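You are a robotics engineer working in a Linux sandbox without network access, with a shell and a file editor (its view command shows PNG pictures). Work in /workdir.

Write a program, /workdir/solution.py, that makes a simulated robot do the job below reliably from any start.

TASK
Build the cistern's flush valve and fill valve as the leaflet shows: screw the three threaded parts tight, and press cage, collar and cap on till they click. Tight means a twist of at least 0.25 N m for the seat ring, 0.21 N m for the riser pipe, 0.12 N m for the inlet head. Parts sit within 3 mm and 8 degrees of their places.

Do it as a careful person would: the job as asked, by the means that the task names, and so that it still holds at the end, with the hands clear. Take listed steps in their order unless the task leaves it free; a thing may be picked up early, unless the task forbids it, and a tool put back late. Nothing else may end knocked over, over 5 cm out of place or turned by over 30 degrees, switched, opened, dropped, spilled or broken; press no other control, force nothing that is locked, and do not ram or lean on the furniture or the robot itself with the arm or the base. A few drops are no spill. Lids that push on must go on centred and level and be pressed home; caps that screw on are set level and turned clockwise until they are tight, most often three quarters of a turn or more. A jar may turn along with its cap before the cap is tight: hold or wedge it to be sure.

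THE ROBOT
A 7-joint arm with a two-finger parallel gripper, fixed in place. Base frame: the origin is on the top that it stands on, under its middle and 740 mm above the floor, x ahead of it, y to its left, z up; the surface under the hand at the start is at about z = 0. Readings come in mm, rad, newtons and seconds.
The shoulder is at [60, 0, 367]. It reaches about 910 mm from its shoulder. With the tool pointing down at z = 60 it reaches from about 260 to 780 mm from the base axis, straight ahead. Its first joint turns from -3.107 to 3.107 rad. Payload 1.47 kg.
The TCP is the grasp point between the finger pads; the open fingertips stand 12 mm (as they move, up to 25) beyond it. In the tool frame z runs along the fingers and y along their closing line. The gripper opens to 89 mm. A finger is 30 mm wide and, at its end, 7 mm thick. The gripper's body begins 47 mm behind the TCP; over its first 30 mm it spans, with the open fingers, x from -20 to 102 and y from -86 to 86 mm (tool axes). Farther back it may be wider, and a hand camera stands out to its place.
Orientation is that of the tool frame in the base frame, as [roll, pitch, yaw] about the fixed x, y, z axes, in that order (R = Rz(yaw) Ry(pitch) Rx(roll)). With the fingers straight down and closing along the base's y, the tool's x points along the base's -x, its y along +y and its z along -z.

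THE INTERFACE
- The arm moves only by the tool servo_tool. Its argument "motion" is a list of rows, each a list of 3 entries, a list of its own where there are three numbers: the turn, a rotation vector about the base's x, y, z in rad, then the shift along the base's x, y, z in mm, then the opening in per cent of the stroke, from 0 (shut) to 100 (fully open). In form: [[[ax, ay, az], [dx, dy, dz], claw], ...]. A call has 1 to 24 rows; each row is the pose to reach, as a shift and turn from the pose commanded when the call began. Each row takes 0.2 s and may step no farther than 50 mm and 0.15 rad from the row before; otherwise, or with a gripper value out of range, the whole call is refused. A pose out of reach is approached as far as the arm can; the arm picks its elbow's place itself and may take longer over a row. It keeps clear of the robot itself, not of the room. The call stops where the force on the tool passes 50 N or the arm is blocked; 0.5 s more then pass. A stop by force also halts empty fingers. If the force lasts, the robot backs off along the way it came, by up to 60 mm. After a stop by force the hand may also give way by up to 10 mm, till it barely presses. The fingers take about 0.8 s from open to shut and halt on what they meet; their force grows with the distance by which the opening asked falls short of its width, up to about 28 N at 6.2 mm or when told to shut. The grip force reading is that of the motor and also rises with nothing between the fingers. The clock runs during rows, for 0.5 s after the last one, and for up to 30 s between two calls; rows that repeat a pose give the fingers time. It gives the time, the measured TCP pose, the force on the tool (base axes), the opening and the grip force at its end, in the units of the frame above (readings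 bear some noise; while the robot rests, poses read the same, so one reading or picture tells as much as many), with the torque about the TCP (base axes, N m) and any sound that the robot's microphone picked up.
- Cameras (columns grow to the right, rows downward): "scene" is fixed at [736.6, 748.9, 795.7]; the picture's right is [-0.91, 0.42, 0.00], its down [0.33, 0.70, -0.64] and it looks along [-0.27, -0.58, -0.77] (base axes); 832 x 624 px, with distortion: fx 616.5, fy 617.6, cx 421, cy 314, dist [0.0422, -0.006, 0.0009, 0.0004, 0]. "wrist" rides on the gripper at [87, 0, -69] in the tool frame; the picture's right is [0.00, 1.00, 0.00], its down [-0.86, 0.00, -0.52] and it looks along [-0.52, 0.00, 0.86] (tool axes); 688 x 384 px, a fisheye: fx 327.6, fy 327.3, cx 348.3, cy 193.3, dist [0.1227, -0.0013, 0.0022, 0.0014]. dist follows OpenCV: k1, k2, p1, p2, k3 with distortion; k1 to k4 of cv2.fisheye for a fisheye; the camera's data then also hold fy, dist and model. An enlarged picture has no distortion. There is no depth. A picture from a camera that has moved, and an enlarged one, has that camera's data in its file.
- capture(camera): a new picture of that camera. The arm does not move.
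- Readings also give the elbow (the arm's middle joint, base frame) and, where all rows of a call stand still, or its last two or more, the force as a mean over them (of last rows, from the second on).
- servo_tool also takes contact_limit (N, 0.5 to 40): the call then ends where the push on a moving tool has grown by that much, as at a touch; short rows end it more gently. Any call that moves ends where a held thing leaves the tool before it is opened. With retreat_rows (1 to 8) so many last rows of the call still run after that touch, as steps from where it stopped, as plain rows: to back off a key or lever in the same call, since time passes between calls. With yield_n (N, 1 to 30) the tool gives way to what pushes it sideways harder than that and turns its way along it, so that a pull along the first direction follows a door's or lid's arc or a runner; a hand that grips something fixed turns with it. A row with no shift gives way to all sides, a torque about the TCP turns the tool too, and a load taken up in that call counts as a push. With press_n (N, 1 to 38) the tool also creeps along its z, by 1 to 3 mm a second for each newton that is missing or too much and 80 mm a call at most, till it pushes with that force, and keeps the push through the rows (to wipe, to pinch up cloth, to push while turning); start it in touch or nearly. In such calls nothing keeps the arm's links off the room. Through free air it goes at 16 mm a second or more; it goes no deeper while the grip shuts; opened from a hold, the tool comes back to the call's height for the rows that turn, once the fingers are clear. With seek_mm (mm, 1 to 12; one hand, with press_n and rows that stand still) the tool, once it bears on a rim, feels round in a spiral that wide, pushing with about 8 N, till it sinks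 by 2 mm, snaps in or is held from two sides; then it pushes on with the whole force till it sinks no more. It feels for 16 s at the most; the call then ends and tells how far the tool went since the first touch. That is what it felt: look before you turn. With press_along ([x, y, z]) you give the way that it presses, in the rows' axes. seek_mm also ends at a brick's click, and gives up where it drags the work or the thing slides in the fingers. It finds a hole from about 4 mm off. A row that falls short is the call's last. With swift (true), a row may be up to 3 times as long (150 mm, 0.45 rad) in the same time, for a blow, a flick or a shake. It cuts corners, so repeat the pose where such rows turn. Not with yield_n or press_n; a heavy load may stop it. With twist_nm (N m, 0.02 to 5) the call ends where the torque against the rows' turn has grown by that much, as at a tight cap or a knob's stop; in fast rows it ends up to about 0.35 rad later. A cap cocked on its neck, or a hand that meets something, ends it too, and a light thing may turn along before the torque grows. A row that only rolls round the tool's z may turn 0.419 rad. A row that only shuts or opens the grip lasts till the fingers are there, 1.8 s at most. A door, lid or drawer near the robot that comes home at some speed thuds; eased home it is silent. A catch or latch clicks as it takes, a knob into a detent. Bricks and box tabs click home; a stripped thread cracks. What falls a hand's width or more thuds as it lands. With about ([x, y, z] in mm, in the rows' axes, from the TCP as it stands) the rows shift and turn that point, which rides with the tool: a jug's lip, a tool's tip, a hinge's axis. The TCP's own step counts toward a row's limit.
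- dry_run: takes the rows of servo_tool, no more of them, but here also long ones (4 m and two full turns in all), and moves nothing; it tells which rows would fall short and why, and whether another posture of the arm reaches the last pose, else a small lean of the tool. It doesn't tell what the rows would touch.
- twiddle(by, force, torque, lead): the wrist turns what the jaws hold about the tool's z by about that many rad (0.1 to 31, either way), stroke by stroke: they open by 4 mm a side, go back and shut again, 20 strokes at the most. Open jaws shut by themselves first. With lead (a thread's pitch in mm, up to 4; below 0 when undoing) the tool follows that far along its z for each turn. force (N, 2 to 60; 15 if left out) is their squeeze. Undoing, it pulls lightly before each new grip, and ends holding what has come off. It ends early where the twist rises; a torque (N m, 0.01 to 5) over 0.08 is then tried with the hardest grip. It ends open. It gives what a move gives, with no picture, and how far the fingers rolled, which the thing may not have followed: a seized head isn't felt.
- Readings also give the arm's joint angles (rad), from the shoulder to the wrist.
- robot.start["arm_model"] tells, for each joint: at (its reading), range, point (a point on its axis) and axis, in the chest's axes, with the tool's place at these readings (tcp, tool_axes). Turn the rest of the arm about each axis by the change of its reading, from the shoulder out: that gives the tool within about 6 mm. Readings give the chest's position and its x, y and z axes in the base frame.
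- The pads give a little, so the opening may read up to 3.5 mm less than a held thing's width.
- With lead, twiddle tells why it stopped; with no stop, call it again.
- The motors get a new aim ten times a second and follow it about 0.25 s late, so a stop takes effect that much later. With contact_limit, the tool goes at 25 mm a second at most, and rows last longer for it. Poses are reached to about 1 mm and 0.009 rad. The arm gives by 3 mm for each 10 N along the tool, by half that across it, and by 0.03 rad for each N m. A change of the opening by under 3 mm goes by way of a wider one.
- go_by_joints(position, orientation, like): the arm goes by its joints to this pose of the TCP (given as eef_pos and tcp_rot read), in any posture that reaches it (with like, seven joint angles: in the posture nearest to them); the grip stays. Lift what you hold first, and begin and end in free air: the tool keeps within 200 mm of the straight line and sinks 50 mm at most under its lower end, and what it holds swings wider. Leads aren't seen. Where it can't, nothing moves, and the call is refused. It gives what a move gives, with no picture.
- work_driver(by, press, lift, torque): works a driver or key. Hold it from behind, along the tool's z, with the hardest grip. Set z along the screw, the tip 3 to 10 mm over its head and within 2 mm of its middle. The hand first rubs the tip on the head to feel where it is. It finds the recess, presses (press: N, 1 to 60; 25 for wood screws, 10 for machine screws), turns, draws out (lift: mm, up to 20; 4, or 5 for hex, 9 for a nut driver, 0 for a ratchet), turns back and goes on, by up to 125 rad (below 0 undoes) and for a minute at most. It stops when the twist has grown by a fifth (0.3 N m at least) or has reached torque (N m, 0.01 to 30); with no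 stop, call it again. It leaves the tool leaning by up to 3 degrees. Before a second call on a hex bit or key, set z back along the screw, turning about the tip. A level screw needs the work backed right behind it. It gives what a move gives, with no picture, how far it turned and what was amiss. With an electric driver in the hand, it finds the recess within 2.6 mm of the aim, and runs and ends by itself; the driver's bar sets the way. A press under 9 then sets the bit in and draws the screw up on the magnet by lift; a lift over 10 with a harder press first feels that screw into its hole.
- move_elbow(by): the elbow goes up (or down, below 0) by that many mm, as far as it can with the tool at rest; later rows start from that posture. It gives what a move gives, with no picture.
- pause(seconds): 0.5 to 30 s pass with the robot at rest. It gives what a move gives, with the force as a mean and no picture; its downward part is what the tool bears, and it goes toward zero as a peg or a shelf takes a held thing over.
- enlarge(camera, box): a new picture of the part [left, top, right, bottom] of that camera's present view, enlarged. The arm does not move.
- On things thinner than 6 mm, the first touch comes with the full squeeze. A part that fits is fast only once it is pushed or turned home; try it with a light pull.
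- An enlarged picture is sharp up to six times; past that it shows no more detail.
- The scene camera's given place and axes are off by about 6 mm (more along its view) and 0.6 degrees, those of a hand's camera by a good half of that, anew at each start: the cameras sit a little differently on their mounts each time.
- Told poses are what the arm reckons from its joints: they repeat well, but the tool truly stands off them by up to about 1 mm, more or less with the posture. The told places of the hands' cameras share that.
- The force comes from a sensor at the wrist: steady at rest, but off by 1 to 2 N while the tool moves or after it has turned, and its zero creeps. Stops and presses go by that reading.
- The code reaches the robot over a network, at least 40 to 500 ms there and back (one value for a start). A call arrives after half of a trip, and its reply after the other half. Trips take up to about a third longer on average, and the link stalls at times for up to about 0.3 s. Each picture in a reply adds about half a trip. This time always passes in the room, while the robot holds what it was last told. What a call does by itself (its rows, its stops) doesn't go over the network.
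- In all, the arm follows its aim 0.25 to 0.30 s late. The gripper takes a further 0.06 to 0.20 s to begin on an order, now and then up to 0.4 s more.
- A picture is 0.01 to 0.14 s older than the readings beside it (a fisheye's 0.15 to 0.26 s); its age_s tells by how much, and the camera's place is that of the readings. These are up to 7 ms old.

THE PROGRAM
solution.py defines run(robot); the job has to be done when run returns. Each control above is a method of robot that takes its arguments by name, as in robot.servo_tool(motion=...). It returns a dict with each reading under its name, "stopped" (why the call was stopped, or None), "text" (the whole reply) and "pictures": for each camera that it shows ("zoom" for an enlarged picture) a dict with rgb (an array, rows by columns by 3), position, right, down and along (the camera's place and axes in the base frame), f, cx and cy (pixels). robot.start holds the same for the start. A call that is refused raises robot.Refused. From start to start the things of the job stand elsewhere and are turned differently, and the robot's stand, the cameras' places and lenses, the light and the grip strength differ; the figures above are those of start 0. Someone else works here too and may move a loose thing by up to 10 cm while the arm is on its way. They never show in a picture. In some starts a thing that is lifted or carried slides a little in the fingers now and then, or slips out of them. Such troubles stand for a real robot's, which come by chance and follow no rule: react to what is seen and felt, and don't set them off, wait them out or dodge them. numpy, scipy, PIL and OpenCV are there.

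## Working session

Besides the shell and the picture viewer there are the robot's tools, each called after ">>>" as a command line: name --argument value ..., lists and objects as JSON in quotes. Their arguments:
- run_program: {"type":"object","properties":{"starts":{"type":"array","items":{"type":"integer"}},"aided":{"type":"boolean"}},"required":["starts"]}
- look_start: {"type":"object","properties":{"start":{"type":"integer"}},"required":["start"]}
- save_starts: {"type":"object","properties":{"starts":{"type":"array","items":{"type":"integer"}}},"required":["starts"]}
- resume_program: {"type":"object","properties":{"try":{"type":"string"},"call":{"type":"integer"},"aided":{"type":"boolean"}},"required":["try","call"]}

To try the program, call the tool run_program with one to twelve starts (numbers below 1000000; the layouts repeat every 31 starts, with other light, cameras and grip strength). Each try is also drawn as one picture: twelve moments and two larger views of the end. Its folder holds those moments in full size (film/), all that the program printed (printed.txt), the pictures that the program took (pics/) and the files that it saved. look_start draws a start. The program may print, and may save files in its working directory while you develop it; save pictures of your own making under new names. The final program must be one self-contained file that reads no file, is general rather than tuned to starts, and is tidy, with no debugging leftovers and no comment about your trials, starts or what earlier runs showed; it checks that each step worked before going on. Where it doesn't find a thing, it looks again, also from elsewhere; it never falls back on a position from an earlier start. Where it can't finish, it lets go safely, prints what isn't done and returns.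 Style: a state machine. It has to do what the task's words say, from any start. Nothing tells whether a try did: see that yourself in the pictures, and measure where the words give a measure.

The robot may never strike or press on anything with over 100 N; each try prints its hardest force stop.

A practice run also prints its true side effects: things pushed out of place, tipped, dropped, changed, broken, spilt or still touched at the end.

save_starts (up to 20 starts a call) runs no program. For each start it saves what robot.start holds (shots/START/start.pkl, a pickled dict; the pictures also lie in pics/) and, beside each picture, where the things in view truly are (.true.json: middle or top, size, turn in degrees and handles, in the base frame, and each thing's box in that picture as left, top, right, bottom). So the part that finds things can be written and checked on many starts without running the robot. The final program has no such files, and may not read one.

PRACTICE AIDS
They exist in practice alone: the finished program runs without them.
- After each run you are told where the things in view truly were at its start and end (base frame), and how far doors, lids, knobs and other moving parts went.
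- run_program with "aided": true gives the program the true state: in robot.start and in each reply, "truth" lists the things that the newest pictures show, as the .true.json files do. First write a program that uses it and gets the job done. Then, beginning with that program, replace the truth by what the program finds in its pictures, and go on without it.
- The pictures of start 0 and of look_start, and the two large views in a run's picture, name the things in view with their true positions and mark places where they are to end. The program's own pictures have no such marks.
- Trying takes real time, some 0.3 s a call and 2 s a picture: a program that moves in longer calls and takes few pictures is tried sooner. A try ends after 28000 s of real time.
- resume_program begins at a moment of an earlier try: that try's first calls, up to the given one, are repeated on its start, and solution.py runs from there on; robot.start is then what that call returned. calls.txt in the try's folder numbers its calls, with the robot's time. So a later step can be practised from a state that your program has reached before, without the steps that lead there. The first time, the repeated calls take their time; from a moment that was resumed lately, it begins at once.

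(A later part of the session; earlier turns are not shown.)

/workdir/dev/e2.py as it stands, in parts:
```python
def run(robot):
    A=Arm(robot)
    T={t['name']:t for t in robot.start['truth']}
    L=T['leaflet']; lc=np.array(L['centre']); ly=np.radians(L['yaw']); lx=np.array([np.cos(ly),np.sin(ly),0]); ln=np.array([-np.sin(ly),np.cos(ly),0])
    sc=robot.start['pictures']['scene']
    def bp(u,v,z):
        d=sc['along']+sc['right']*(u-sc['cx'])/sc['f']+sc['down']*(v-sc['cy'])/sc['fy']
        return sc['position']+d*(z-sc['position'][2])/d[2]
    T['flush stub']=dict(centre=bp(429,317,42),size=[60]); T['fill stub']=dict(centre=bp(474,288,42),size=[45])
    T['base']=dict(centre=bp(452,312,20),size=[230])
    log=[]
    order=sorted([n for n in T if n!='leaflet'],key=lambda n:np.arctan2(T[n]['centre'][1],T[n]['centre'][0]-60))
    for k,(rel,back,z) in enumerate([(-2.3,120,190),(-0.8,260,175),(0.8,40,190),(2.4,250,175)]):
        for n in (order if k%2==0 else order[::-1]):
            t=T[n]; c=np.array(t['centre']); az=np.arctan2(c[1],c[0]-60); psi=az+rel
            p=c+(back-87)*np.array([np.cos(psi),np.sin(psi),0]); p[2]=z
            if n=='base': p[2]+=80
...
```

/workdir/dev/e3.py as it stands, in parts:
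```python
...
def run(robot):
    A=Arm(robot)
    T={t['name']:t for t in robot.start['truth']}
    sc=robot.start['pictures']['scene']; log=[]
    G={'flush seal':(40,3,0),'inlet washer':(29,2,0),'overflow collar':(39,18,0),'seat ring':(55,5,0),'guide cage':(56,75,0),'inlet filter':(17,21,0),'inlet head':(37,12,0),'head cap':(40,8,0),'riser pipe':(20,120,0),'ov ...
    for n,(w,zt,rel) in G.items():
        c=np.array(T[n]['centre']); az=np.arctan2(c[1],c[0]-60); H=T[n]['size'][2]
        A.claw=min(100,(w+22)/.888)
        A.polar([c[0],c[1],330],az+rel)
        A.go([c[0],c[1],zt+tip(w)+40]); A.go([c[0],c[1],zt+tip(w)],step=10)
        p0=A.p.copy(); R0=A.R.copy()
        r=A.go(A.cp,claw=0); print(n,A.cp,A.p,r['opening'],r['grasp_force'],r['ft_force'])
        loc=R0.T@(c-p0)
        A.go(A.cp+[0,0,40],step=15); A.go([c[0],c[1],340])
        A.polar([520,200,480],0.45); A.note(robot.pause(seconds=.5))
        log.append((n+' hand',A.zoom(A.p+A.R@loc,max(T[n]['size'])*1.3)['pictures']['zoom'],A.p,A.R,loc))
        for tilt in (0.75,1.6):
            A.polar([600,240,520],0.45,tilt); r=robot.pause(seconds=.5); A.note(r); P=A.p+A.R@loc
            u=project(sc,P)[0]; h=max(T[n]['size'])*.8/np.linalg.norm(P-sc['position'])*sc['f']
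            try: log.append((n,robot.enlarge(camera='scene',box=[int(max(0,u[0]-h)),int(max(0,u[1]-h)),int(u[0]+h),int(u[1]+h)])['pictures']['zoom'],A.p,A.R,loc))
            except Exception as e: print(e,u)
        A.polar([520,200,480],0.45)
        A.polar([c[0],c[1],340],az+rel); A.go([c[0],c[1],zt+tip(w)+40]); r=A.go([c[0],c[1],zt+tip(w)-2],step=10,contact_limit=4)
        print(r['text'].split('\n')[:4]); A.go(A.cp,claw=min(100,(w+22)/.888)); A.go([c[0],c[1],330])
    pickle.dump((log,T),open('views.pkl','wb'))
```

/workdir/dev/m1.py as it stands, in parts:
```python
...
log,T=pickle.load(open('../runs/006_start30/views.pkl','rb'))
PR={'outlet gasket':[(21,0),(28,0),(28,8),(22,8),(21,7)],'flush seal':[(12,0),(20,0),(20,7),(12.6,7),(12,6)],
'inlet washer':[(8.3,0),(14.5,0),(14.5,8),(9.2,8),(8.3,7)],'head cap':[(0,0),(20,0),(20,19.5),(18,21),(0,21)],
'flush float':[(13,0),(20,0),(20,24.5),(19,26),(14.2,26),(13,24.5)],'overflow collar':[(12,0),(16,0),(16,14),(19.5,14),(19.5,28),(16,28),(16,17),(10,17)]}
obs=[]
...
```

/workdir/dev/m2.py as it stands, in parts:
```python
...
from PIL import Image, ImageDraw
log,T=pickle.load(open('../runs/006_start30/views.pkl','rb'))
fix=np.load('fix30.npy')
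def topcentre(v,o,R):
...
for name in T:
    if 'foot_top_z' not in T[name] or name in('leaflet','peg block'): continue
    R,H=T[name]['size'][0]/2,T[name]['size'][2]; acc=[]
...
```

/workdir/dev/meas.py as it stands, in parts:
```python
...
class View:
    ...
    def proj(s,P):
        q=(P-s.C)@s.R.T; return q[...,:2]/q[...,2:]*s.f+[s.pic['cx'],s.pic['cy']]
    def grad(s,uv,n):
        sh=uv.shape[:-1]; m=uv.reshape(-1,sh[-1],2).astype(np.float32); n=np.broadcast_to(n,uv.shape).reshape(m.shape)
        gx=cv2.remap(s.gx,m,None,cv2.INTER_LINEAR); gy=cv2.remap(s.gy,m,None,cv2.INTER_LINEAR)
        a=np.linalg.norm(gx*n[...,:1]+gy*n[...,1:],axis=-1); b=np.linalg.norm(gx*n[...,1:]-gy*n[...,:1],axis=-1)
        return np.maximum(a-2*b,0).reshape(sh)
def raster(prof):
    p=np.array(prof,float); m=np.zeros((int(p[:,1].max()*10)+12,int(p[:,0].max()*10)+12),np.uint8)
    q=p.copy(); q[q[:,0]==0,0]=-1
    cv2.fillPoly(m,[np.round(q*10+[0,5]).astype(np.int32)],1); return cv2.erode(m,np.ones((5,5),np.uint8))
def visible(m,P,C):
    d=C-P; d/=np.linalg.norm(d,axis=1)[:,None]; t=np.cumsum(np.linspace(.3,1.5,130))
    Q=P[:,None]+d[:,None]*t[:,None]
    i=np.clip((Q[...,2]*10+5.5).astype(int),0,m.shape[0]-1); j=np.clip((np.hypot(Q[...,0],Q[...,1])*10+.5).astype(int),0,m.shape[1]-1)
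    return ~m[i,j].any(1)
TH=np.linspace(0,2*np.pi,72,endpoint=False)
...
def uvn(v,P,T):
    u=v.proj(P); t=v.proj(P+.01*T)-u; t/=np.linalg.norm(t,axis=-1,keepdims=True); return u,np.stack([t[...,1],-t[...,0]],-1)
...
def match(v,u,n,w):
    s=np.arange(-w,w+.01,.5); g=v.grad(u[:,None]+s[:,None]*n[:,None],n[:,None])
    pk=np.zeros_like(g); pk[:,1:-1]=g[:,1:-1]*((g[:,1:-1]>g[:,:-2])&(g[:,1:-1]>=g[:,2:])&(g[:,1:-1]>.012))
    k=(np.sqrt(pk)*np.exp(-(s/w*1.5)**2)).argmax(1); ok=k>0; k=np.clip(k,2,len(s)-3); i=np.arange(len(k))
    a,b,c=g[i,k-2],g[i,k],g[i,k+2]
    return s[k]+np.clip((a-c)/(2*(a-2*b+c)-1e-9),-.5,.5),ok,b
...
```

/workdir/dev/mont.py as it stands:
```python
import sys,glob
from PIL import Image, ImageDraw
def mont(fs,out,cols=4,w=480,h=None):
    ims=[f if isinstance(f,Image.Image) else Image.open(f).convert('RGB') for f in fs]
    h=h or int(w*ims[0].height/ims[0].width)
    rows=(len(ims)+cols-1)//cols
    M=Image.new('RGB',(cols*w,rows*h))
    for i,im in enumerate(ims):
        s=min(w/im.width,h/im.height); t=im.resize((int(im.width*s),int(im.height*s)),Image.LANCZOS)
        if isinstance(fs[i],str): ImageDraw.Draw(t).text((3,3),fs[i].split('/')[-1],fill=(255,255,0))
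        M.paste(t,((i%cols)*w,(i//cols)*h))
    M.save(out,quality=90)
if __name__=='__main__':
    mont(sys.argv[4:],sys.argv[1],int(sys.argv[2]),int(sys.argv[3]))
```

View /workdir/v/m.jpg

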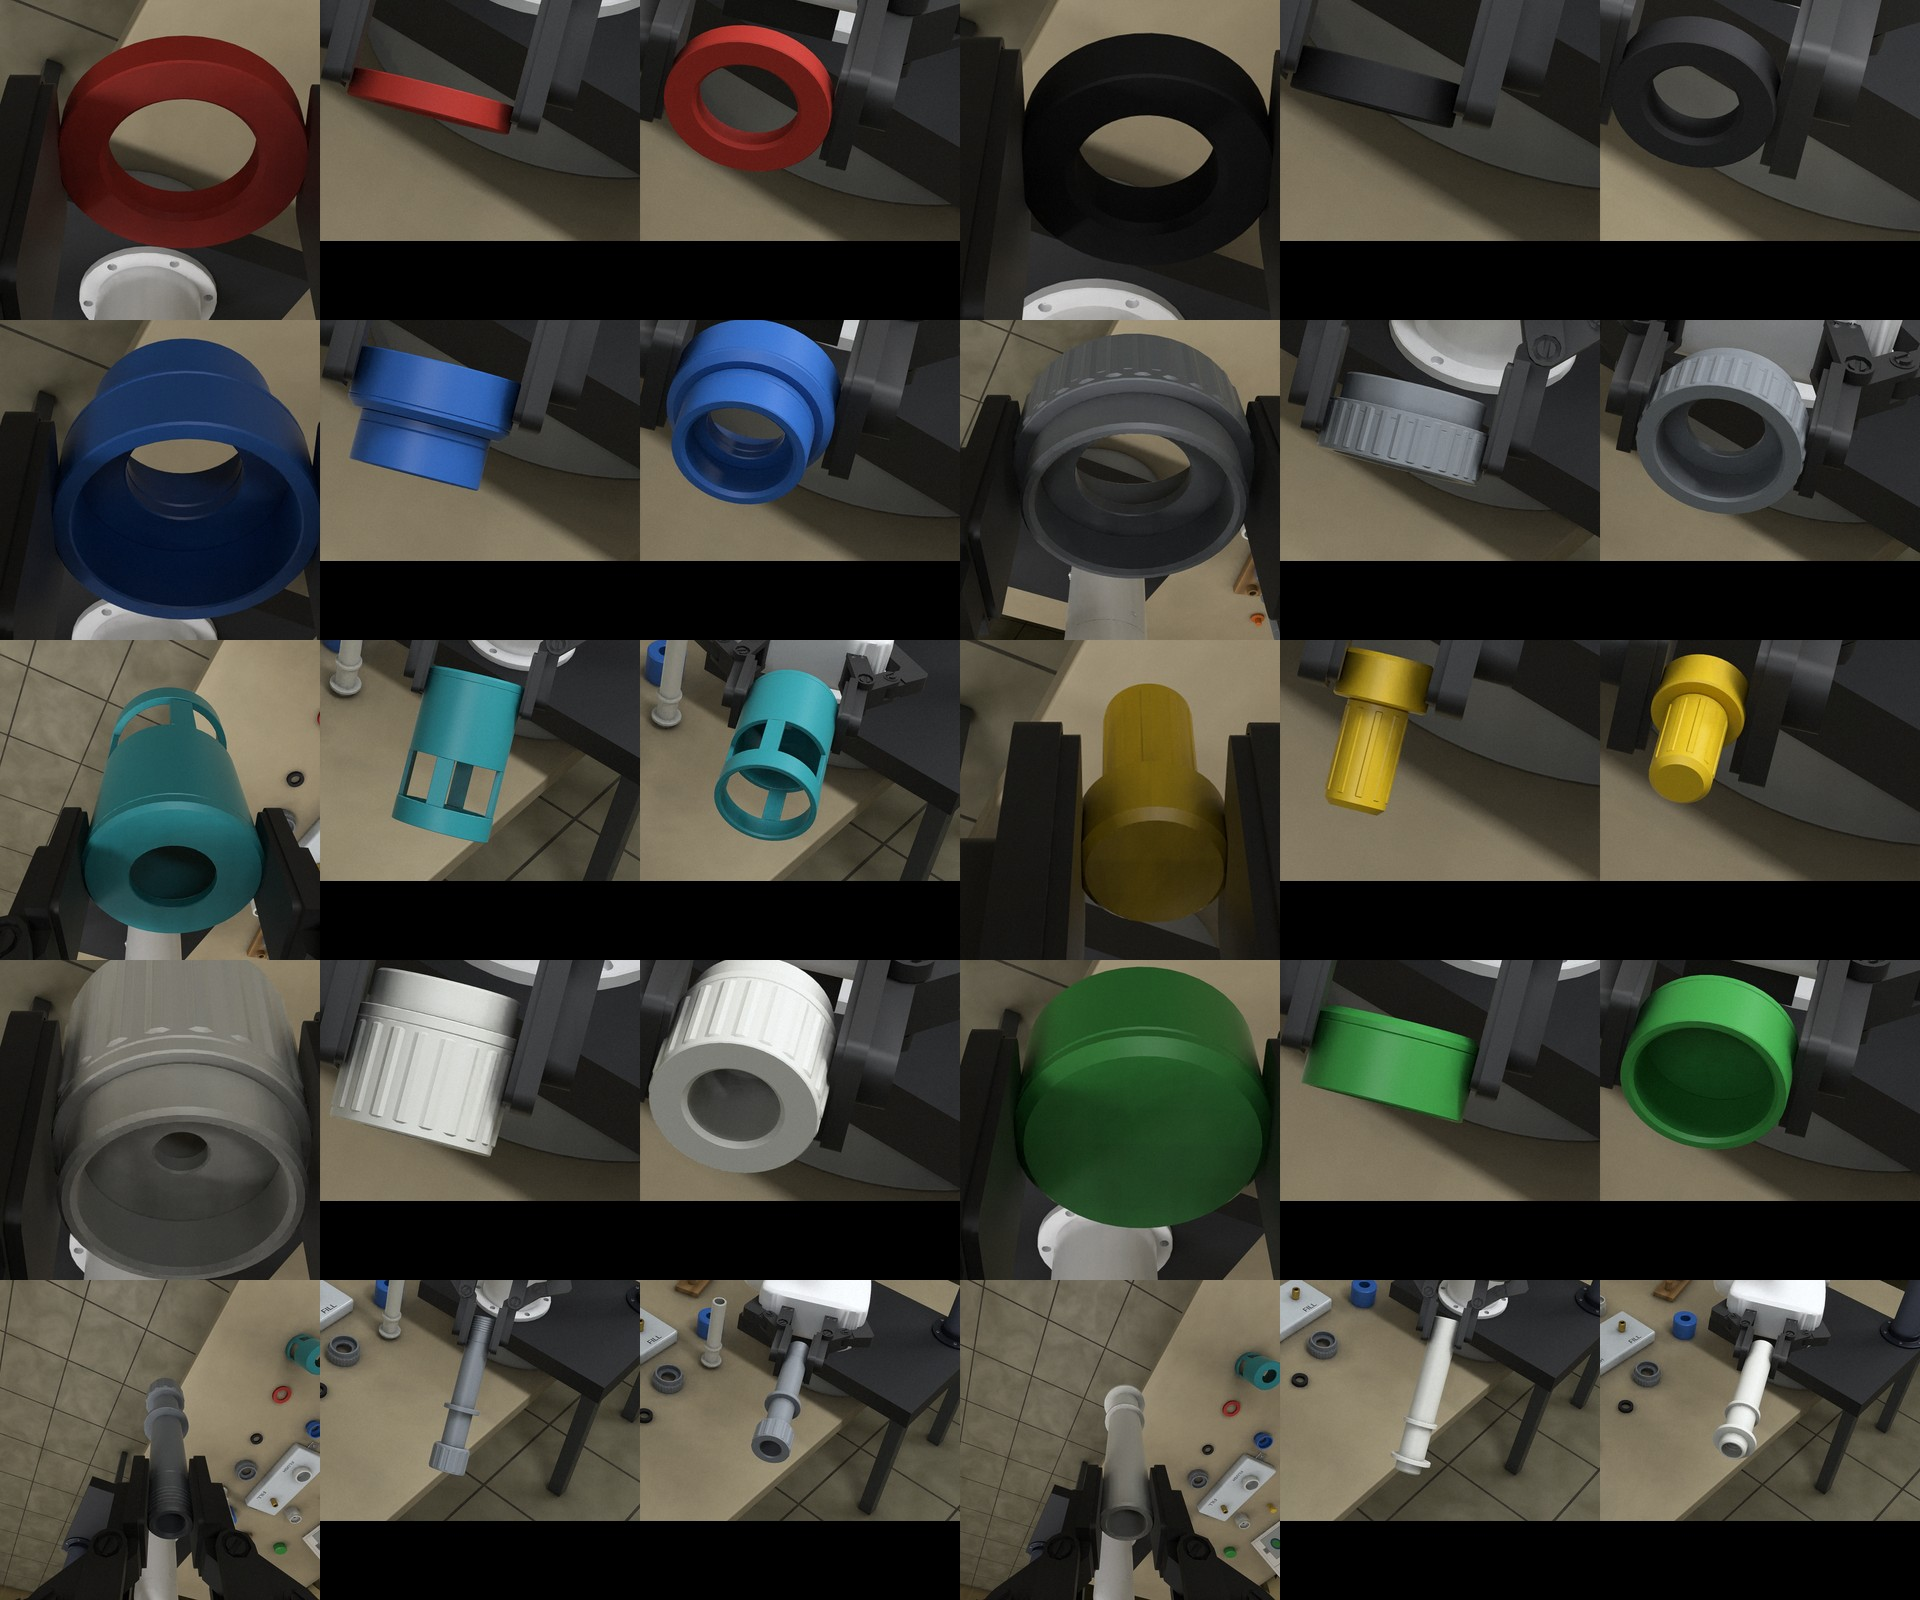

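```bash
cd /workdir/dev && cat > m4.py <<'EOF'
from meas import *
from PIL import Image
from mont import mont
log,T=pickle.load(open('../runs/006_start30/views.pkl','rb'))
log2,_=pickle.load(open('../runs/007_start30/views.pkl','rb'))
fix=np.load('fix30.npy')
PR={'outlet gasket':[(22.5,0),(28.5,0),(28.5,8),(22.5,8),(21.5,7),(21.5,1)],
'flush seal':[(13.5,0),(19.7,0),(20.5,.8),(20.5,7),(13.5,7),(12.5,6),(12.5,1)],
'inlet washer':[(9.5,0),(15,0),(15,8),(9.5,8),(8.5,7),(8.5,1)],
'flush float':[(14.3,0),(19.4,0),(20.5,1),(20.5,25),(19.4,26),(14.3,26),(13.1,24.8),(13.1,1.2)],
'fill float':[(12.2,0),(24,0),(26,2),(26,42),(24,44),(12.2,44),(10.6,42.5),(10.6,1.5)],
'inlet filter':[(0,0),(4.3,0),(5.8,1.5),(5.8,20),(7.7,20),(8.5,20.8),(8.5,28),(7.5,29),(0,29)],
'diaphragm':[(0,0),(12.7,0),(13.5,.8),(13.5,4.5),(6,4.5),(6,15),(5,16),(0,16)],
'seat ring':[(21.5,0),(27,0),(28,1),(28,18),(24.4,18),(24.4,27),(23.5,28),(22,28),(21.2,27.1),(21.2,18.1),(13.5,18.1),(12.8,17.3),(12.8,15.5),(20.6,15.5),(20.6,1.1)],
'guide cage':[(25.8,0),(28,0),(28,91.5),(26.5,93),(13.4,93),(13.4,90),(24.8,88),(24.8,1)],
'overflow collar':[(13.7,0),(16,0),(16,12),(19,12),(20,13),(20,28),(17,28),(17,16),(9.3,16),(9.3,11),(12.8,11),(12.8,1)],
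'inlet head':[(11.5,0),(19,0),(19,28),(17,28),(17,36.1),(16.2,37),(15.1,37),(14.3,36.2),(14.3,28.1),(4,28.1),(4,25),(10.4,25),(10.4,1.1)],
'head cap':[(18.2,0),(20.5,0),(20.5,19),(18.5,21),(0,21),(0,17),(17.3,17),(17.3,1)],
'riser pipe':[(9.2,0),(15,0),(15,20),(10,21),(10,54.5),(14.9,54.5),(14.9,58),(10,58),(10,133),(9,134),(7.3,134),(6.3,133.1),(6.3,18),(8.2,18),(8.2,1)],
'overflow tube':[(9.5,0),(11,0),(12,1),(12,10),(19,10),(19,14),(12.5,14),(12.5,44),(16,44),(16,47),(12.5,47),(12.5,149),(11.5,150),(9.5,150)],
'flush stub':[(17,0),(20.5,0),(20.5,21),(19.5,22),(17,22)],
'fill stub':[(4,0),(7.8,0),(7.8,23),(6.8,24),(4,24)]}
def outline(prof,C):
    p=np.array(prof,float); N=len(p)
    i=np.repeat(np.arange(N),len(TH)); th=np.tile(TH,N); w=np.zeros(len(i)); limb=np.zeros(len(i),bool)
    rho,ph=np.hypot(*C[:2]),np.arctan2(C[1],C[0])
    for k in range(N):
        a,b=p[k],p[(k+1)%N]
        if b[1]-a[1]>2.5 and abs(b[0]-a[0])<.01 and rho>a[0]:
            m=int((b[1]-a[1])/1.); 
            for sg in(-1,1):
                i=np.r_[i,[k]*m]; w=np.r_[w,(np.arange(m)+.5)/m]; th=np.r_[th,[ph+sg*np.arccos(a[0]/rho)]*m]; limb=np.r_[limb,[True]*m]
    P=pts(p,i,w,th); ok=visible(raster(prof),P,C)&(p[i,0]>0)
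    Tg=np.where(limb[:,None],[0,0,1.],np.stack([-np.sin(th),np.cos(th),0*th],1))
    return i[ok],w[ok],th[ok],Tg[ok]
def pts(p,i,w,th):
    q=p[i]*(1-w[:,None])+p[(i+1)%len(p)]*w[:,None]; return np.stack([q[:,0]*np.cos(th),q[:,0]*np.sin(th),q[:,1]],1)
def search2(v,prof,o,F,rad,step):
    i,w,th,Tg=outline(prof,(v.C-o)@F); P=pts(np.array(prof,float),i,w,th); u,n=uvn(v,P@F.T+o,Tg@F.T)
    g=np.arange(-rad,rad+1,step); S=np.stack(np.meshgrid(g,g),-1).reshape(-1,2)
    sc=np.concatenate([np.minimum(v.grad(u[None,::2]+S[k:k+3000,None],n[None,::2]),.04).mean(1) for k in range(0,len(S),3000)]); d=S[sc.argmax()]
    m=P.mean(0)@F.T+o; J=np.stack([v.proj(m+e)-v.proj(m) for e in v.R[:2]],1)
    return np.linalg.solve(J,d)@v.R[:2]
ims=[]
for name in sys.argv[1:] or PR:
    prof=np.array(PR[name],float); H=prof[:,1].max()
    rs=sorted(set(prof[:,0])-{0}); zs=sorted(set(prof[:,1])-{0})
    def mk(x):
        dr=dict(zip(rs,x[:len(rs)])); dz=dict(zip(zs,x[len(rs):])); return np.array([(r+dr.get(r,0),z+dz.get(z,0)) for r,z in prof])
    V=[]
    for n,pic,p,R in log:
        if n==name:
            o=np.array(T[n]['centre']); o[2]=T[n].get('foot_top_z',[30])[0]; V.append([View(pic,fix),o,np.eye(3),.5,.004,1])
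    for n,pic,p,R,loc in log2:
        if n in(name,name+' hand'):
            F=R*[1,-1,-1]; hand=n!=name; V.append([View(pic,fix*hand),p+R@loc-F[:,2]*H/2,F,1. if hand else 6,.015,0])
    K=len(rs)+len(zs); x=np.zeros(K+3+5*len(V))
    for k,(v,o,F,*_) in enumerate(V): x[K+3+5*k:K+6+5*k]=search2(v,prof,o,F,200 if 'stub' in name or V[k][3]>2 else 30,2)
    def pose(x,k):
        y=x[K+3+5*k:K+8+5*k]; F=V[k][2]@Rot.from_rotvec([y[3],y[4],0]).as_matrix(); return V[k][1]+y[:3]+(V[k][2][:,2]-F[:,2])*H/2,F
    for it,wmm in enumerate((2,1.5,1,.7,.5,.4,.3,.3)):
        M=[]; p=mk(x[:K])
        for k,(v,*_) in enumerate(V):
            o,F=pose(x,k); i,w,th,Tg=outline(p,(v.C-o)@F); u,n=uvn(v,pts(p,i,w,th)@F.T+o,Tg@F.T); sc=v.f/np.linalg.norm(v.C-o-F[:,2]*H/2)
            d,ok,b=match(v,u,n,max(2.5,wmm*sc)); M.append((i[ok],w[ok],th[ok],(u+d[:,None]*n)[ok],n[ok],sc,u))
        def res(x):
            p=mk(x[:K]); r=[x[:K]/(.03 if it<2 else .5),x[K:K+3]/([20,20,20] if 'stub' in name else [1,1,.4])]
            for k,(i,w,th,u,n,sc,_) in enumerate(M):
                o,F=pose(x,k); e=((V[k][0].proj(pts(p,i,w,th)@F.T+o)-u)*n).sum(1)/sc/.15; r.append(np.sign(e)*np.sqrt(np.log1p(e*e)))
                y=x[K+3+5*k:K+8+5*k]; r+=[(y[:3]-x[K:K+3]*V[k][5])/V[k][3],y[3:]/V[k][4]]
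            return np.concatenate(r)
        s=least_squares(res,x,x_scale='jac',max_nfev=15); x=s.x
    cnt=np.bincount(np.concatenate([m[0] for m in M]),minlength=len(prof))
    print(name,' '.join(f'({r:.2f},{z:.2f}|{c})' for (r,z),c in zip(mk(x[:K]),cnt)),'at',(V[0][1]+x[K:K+3]).round(2))
    for k in ([0,len(V)-2] if name in('riser pipe','overflow tube','flush stub','fill stub') else []):
        im=V[k][0].rgb.copy()
        for u in M[k][6]: cv2.circle(im,tuple(np.round(u*16).astype(int)),16,(255,0,255),-1,cv2.LINE_AA,4)
        ims.append(Image.fromarray(im))
if ims: mont(ims,'../v/m.jpg',4,450,450)
EOF
time python3 m4.py
```

```text
outlet gasket (22.53,0.00|9) (28.44,0.00|133) (28.44,7.63|198) (22.53,7.63|198) (21.53,6.77|205) (21.53,0.79|119) at [ 5.5933e+02 -4.0607e+02  8.0000e-02]
flush seal (13.55,0.00|179) (20.48,0.00|301) (20.52,0.08|385) (20.52,6.99|417) (13.55,6.99|347) (12.55,5.98|385) (12.55,1.04|248) at [ 5.0534e+02 -1.0868e+02  1.0000e-01]
inlet washer (9.45,0.00|188) (14.87,0.00|413) (14.87,8.11|390) (9.45,8.11|362) (8.48,7.02|381) (8.48,1.08|218) at [ 3.8149e+02 -1.3135e+02  1.0000e-01]
flush float (14.29,0.00|13) (19.41,0.00|18) (20.38,1.07|230) (20.38,25.78|216) (19.41,26.82|197) (14.29,26.82|206) (13.08,25.60|216) (13.08,2.08|72) at [ 6.7939e+02 -3.0540e+02 -2.4000e-01]
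fill float (12.23,0.00|0) (23.96,0.00|13) (25.93,2.14|114) (25.93,42.14|57) (23.96,44.19|70) (12.23,44.19|70) (10.69,42.69|72) (10.69,1.50|0) at [ 1.1853e+02 -2.0520e+02  7.0000e-02]
inlet filter (0.00,0.00|0) (4.41,0.00|155) (5.67,1.24|343) (5.67,19.85|76) (8.17,19.85|164) (8.47,20.31|276) (8.47,27.91|331) (7.48,28.94|297) (0.00,28.94|0) at [ 2.9306e+02 -4.3611e+02  7.0000e-02]
diaphragm (0.00,0.00|0) (13.64,0.00|132) (13.68,0.10|161) (13.68,3.73|263) (5.99,3.73|210) (5.99,14.08|267) (5.00,15.12|240) (0.00,15.12|0) at [-176.13 -441.17    0.64]
seat ring (22.37,0.00|163) (27.67,0.00|199) (27.91,0.49|273) (27.91,17.73|229) (24.42,17.73|190) (24.42,27.20|302) (23.61,28.02|326) (22.37,28.02|305) (21.37,26.99|275) (21.37,17.69|134) (13.41,17.69|265) (13.41,17.70|264) (13.41,14.76|204) (21.38,14.76|23) (21.38,1.06|130) at [ 2.8641e+02 -1.6025e+02 -3.0000e-02]
guide cage (25.68,0.00|63) (27.90,0.00|1365) (27.90,91.68|367) (26.45,93.15|366) (13.34,93.15|356) (13.34,90.24|182) (24.76,88.00|0) (24.76,1.12|77) at [ 6.0606e+02 -7.4840e+01 -3.4000e-01]
overflow collar (13.81,0.00|169) (15.81,0.00|309) (15.81,12.91|69) (17.99,12.91|85) (19.95,12.88|277) (19.95,27.77|400) (16.94,27.77|382) (16.94,15.80|140) (9.44,15.80|293) (9.44,10.51|185) (12.84,10.51|24) (12.84,1.09|122) at [ 4.7203e+02 -2.3320e+02 -9.0000e-02]
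inlet head (11.75,0.00|138) (18.95,0.00|445) (18.95,28.14|261) (16.95,28.14|242) (16.95,36.65|324) (16.24,37.38|256) (15.09,37.38|261) (14.29,36.53|283) (14.29,28.10|130) (3.91,28.10|279) (3.91,25.65|137) (10.54,25.65|3) (10.54,1.31|77) at [ 2.0767e+02 -3.8844e+02  1.1000e-01]
head cap (18.41,0.00|141) (20.42,0.00|562) (20.42,19.03|413) (18.44,21.04|352) (0.00,21.04|0) (0.00,16.76|0) (17.41,16.76|22) (17.41,1.06|72) at [ 4.9120e+01 -4.7275e+02  1.9000e-01]
riser pipe (9.17,0.00|60) (15.25,0.00|462) (15.25,20.20|228) (9.86,21.31|379) (9.86,54.63|39) (14.94,54.63|284) (14.94,57.92|269) (9.86,57.92|1104) (9.86,132.69|256) (8.79,133.74|200) (7.15,133.74|213) (6.11,132.73|219) (6.11,18.93|0) (8.19,18.93|6) (8.19,1.27|72) at [ -23.08 -342.91   13.14]
overflow tube (8.97,0.00|72) (10.79,0.00|90) (12.00,1.08|121) (12.00,9.59|35) (18.92,9.59|171) (18.92,13.47|159) (12.43,13.47|228) (12.43,45.44|38) (15.91,45.44|159) (15.91,48.58|146) (12.43,48.58|771) (12.43,148.29|71) (11.55,149.52|86) (8.97,149.52|62) at [ 189.08 -140.43   -0.3 ]
flush stub (17.03,0.00|27) (20.79,0.00|198) (20.79,20.40|186) (19.66,21.25|165) (17.03,21.25|144) at [ 355.88 -280.4    28.96]
fill stub (4.16,0.00|5) (8.18,0.00|80) (8.18,23.36|85) (7.38,24.13|50) (4.16,24.13|85) at [ 236.32 -291.75   17.29]
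real	1m50.769s
user	2m42.773s
sys	0m3.703s
```

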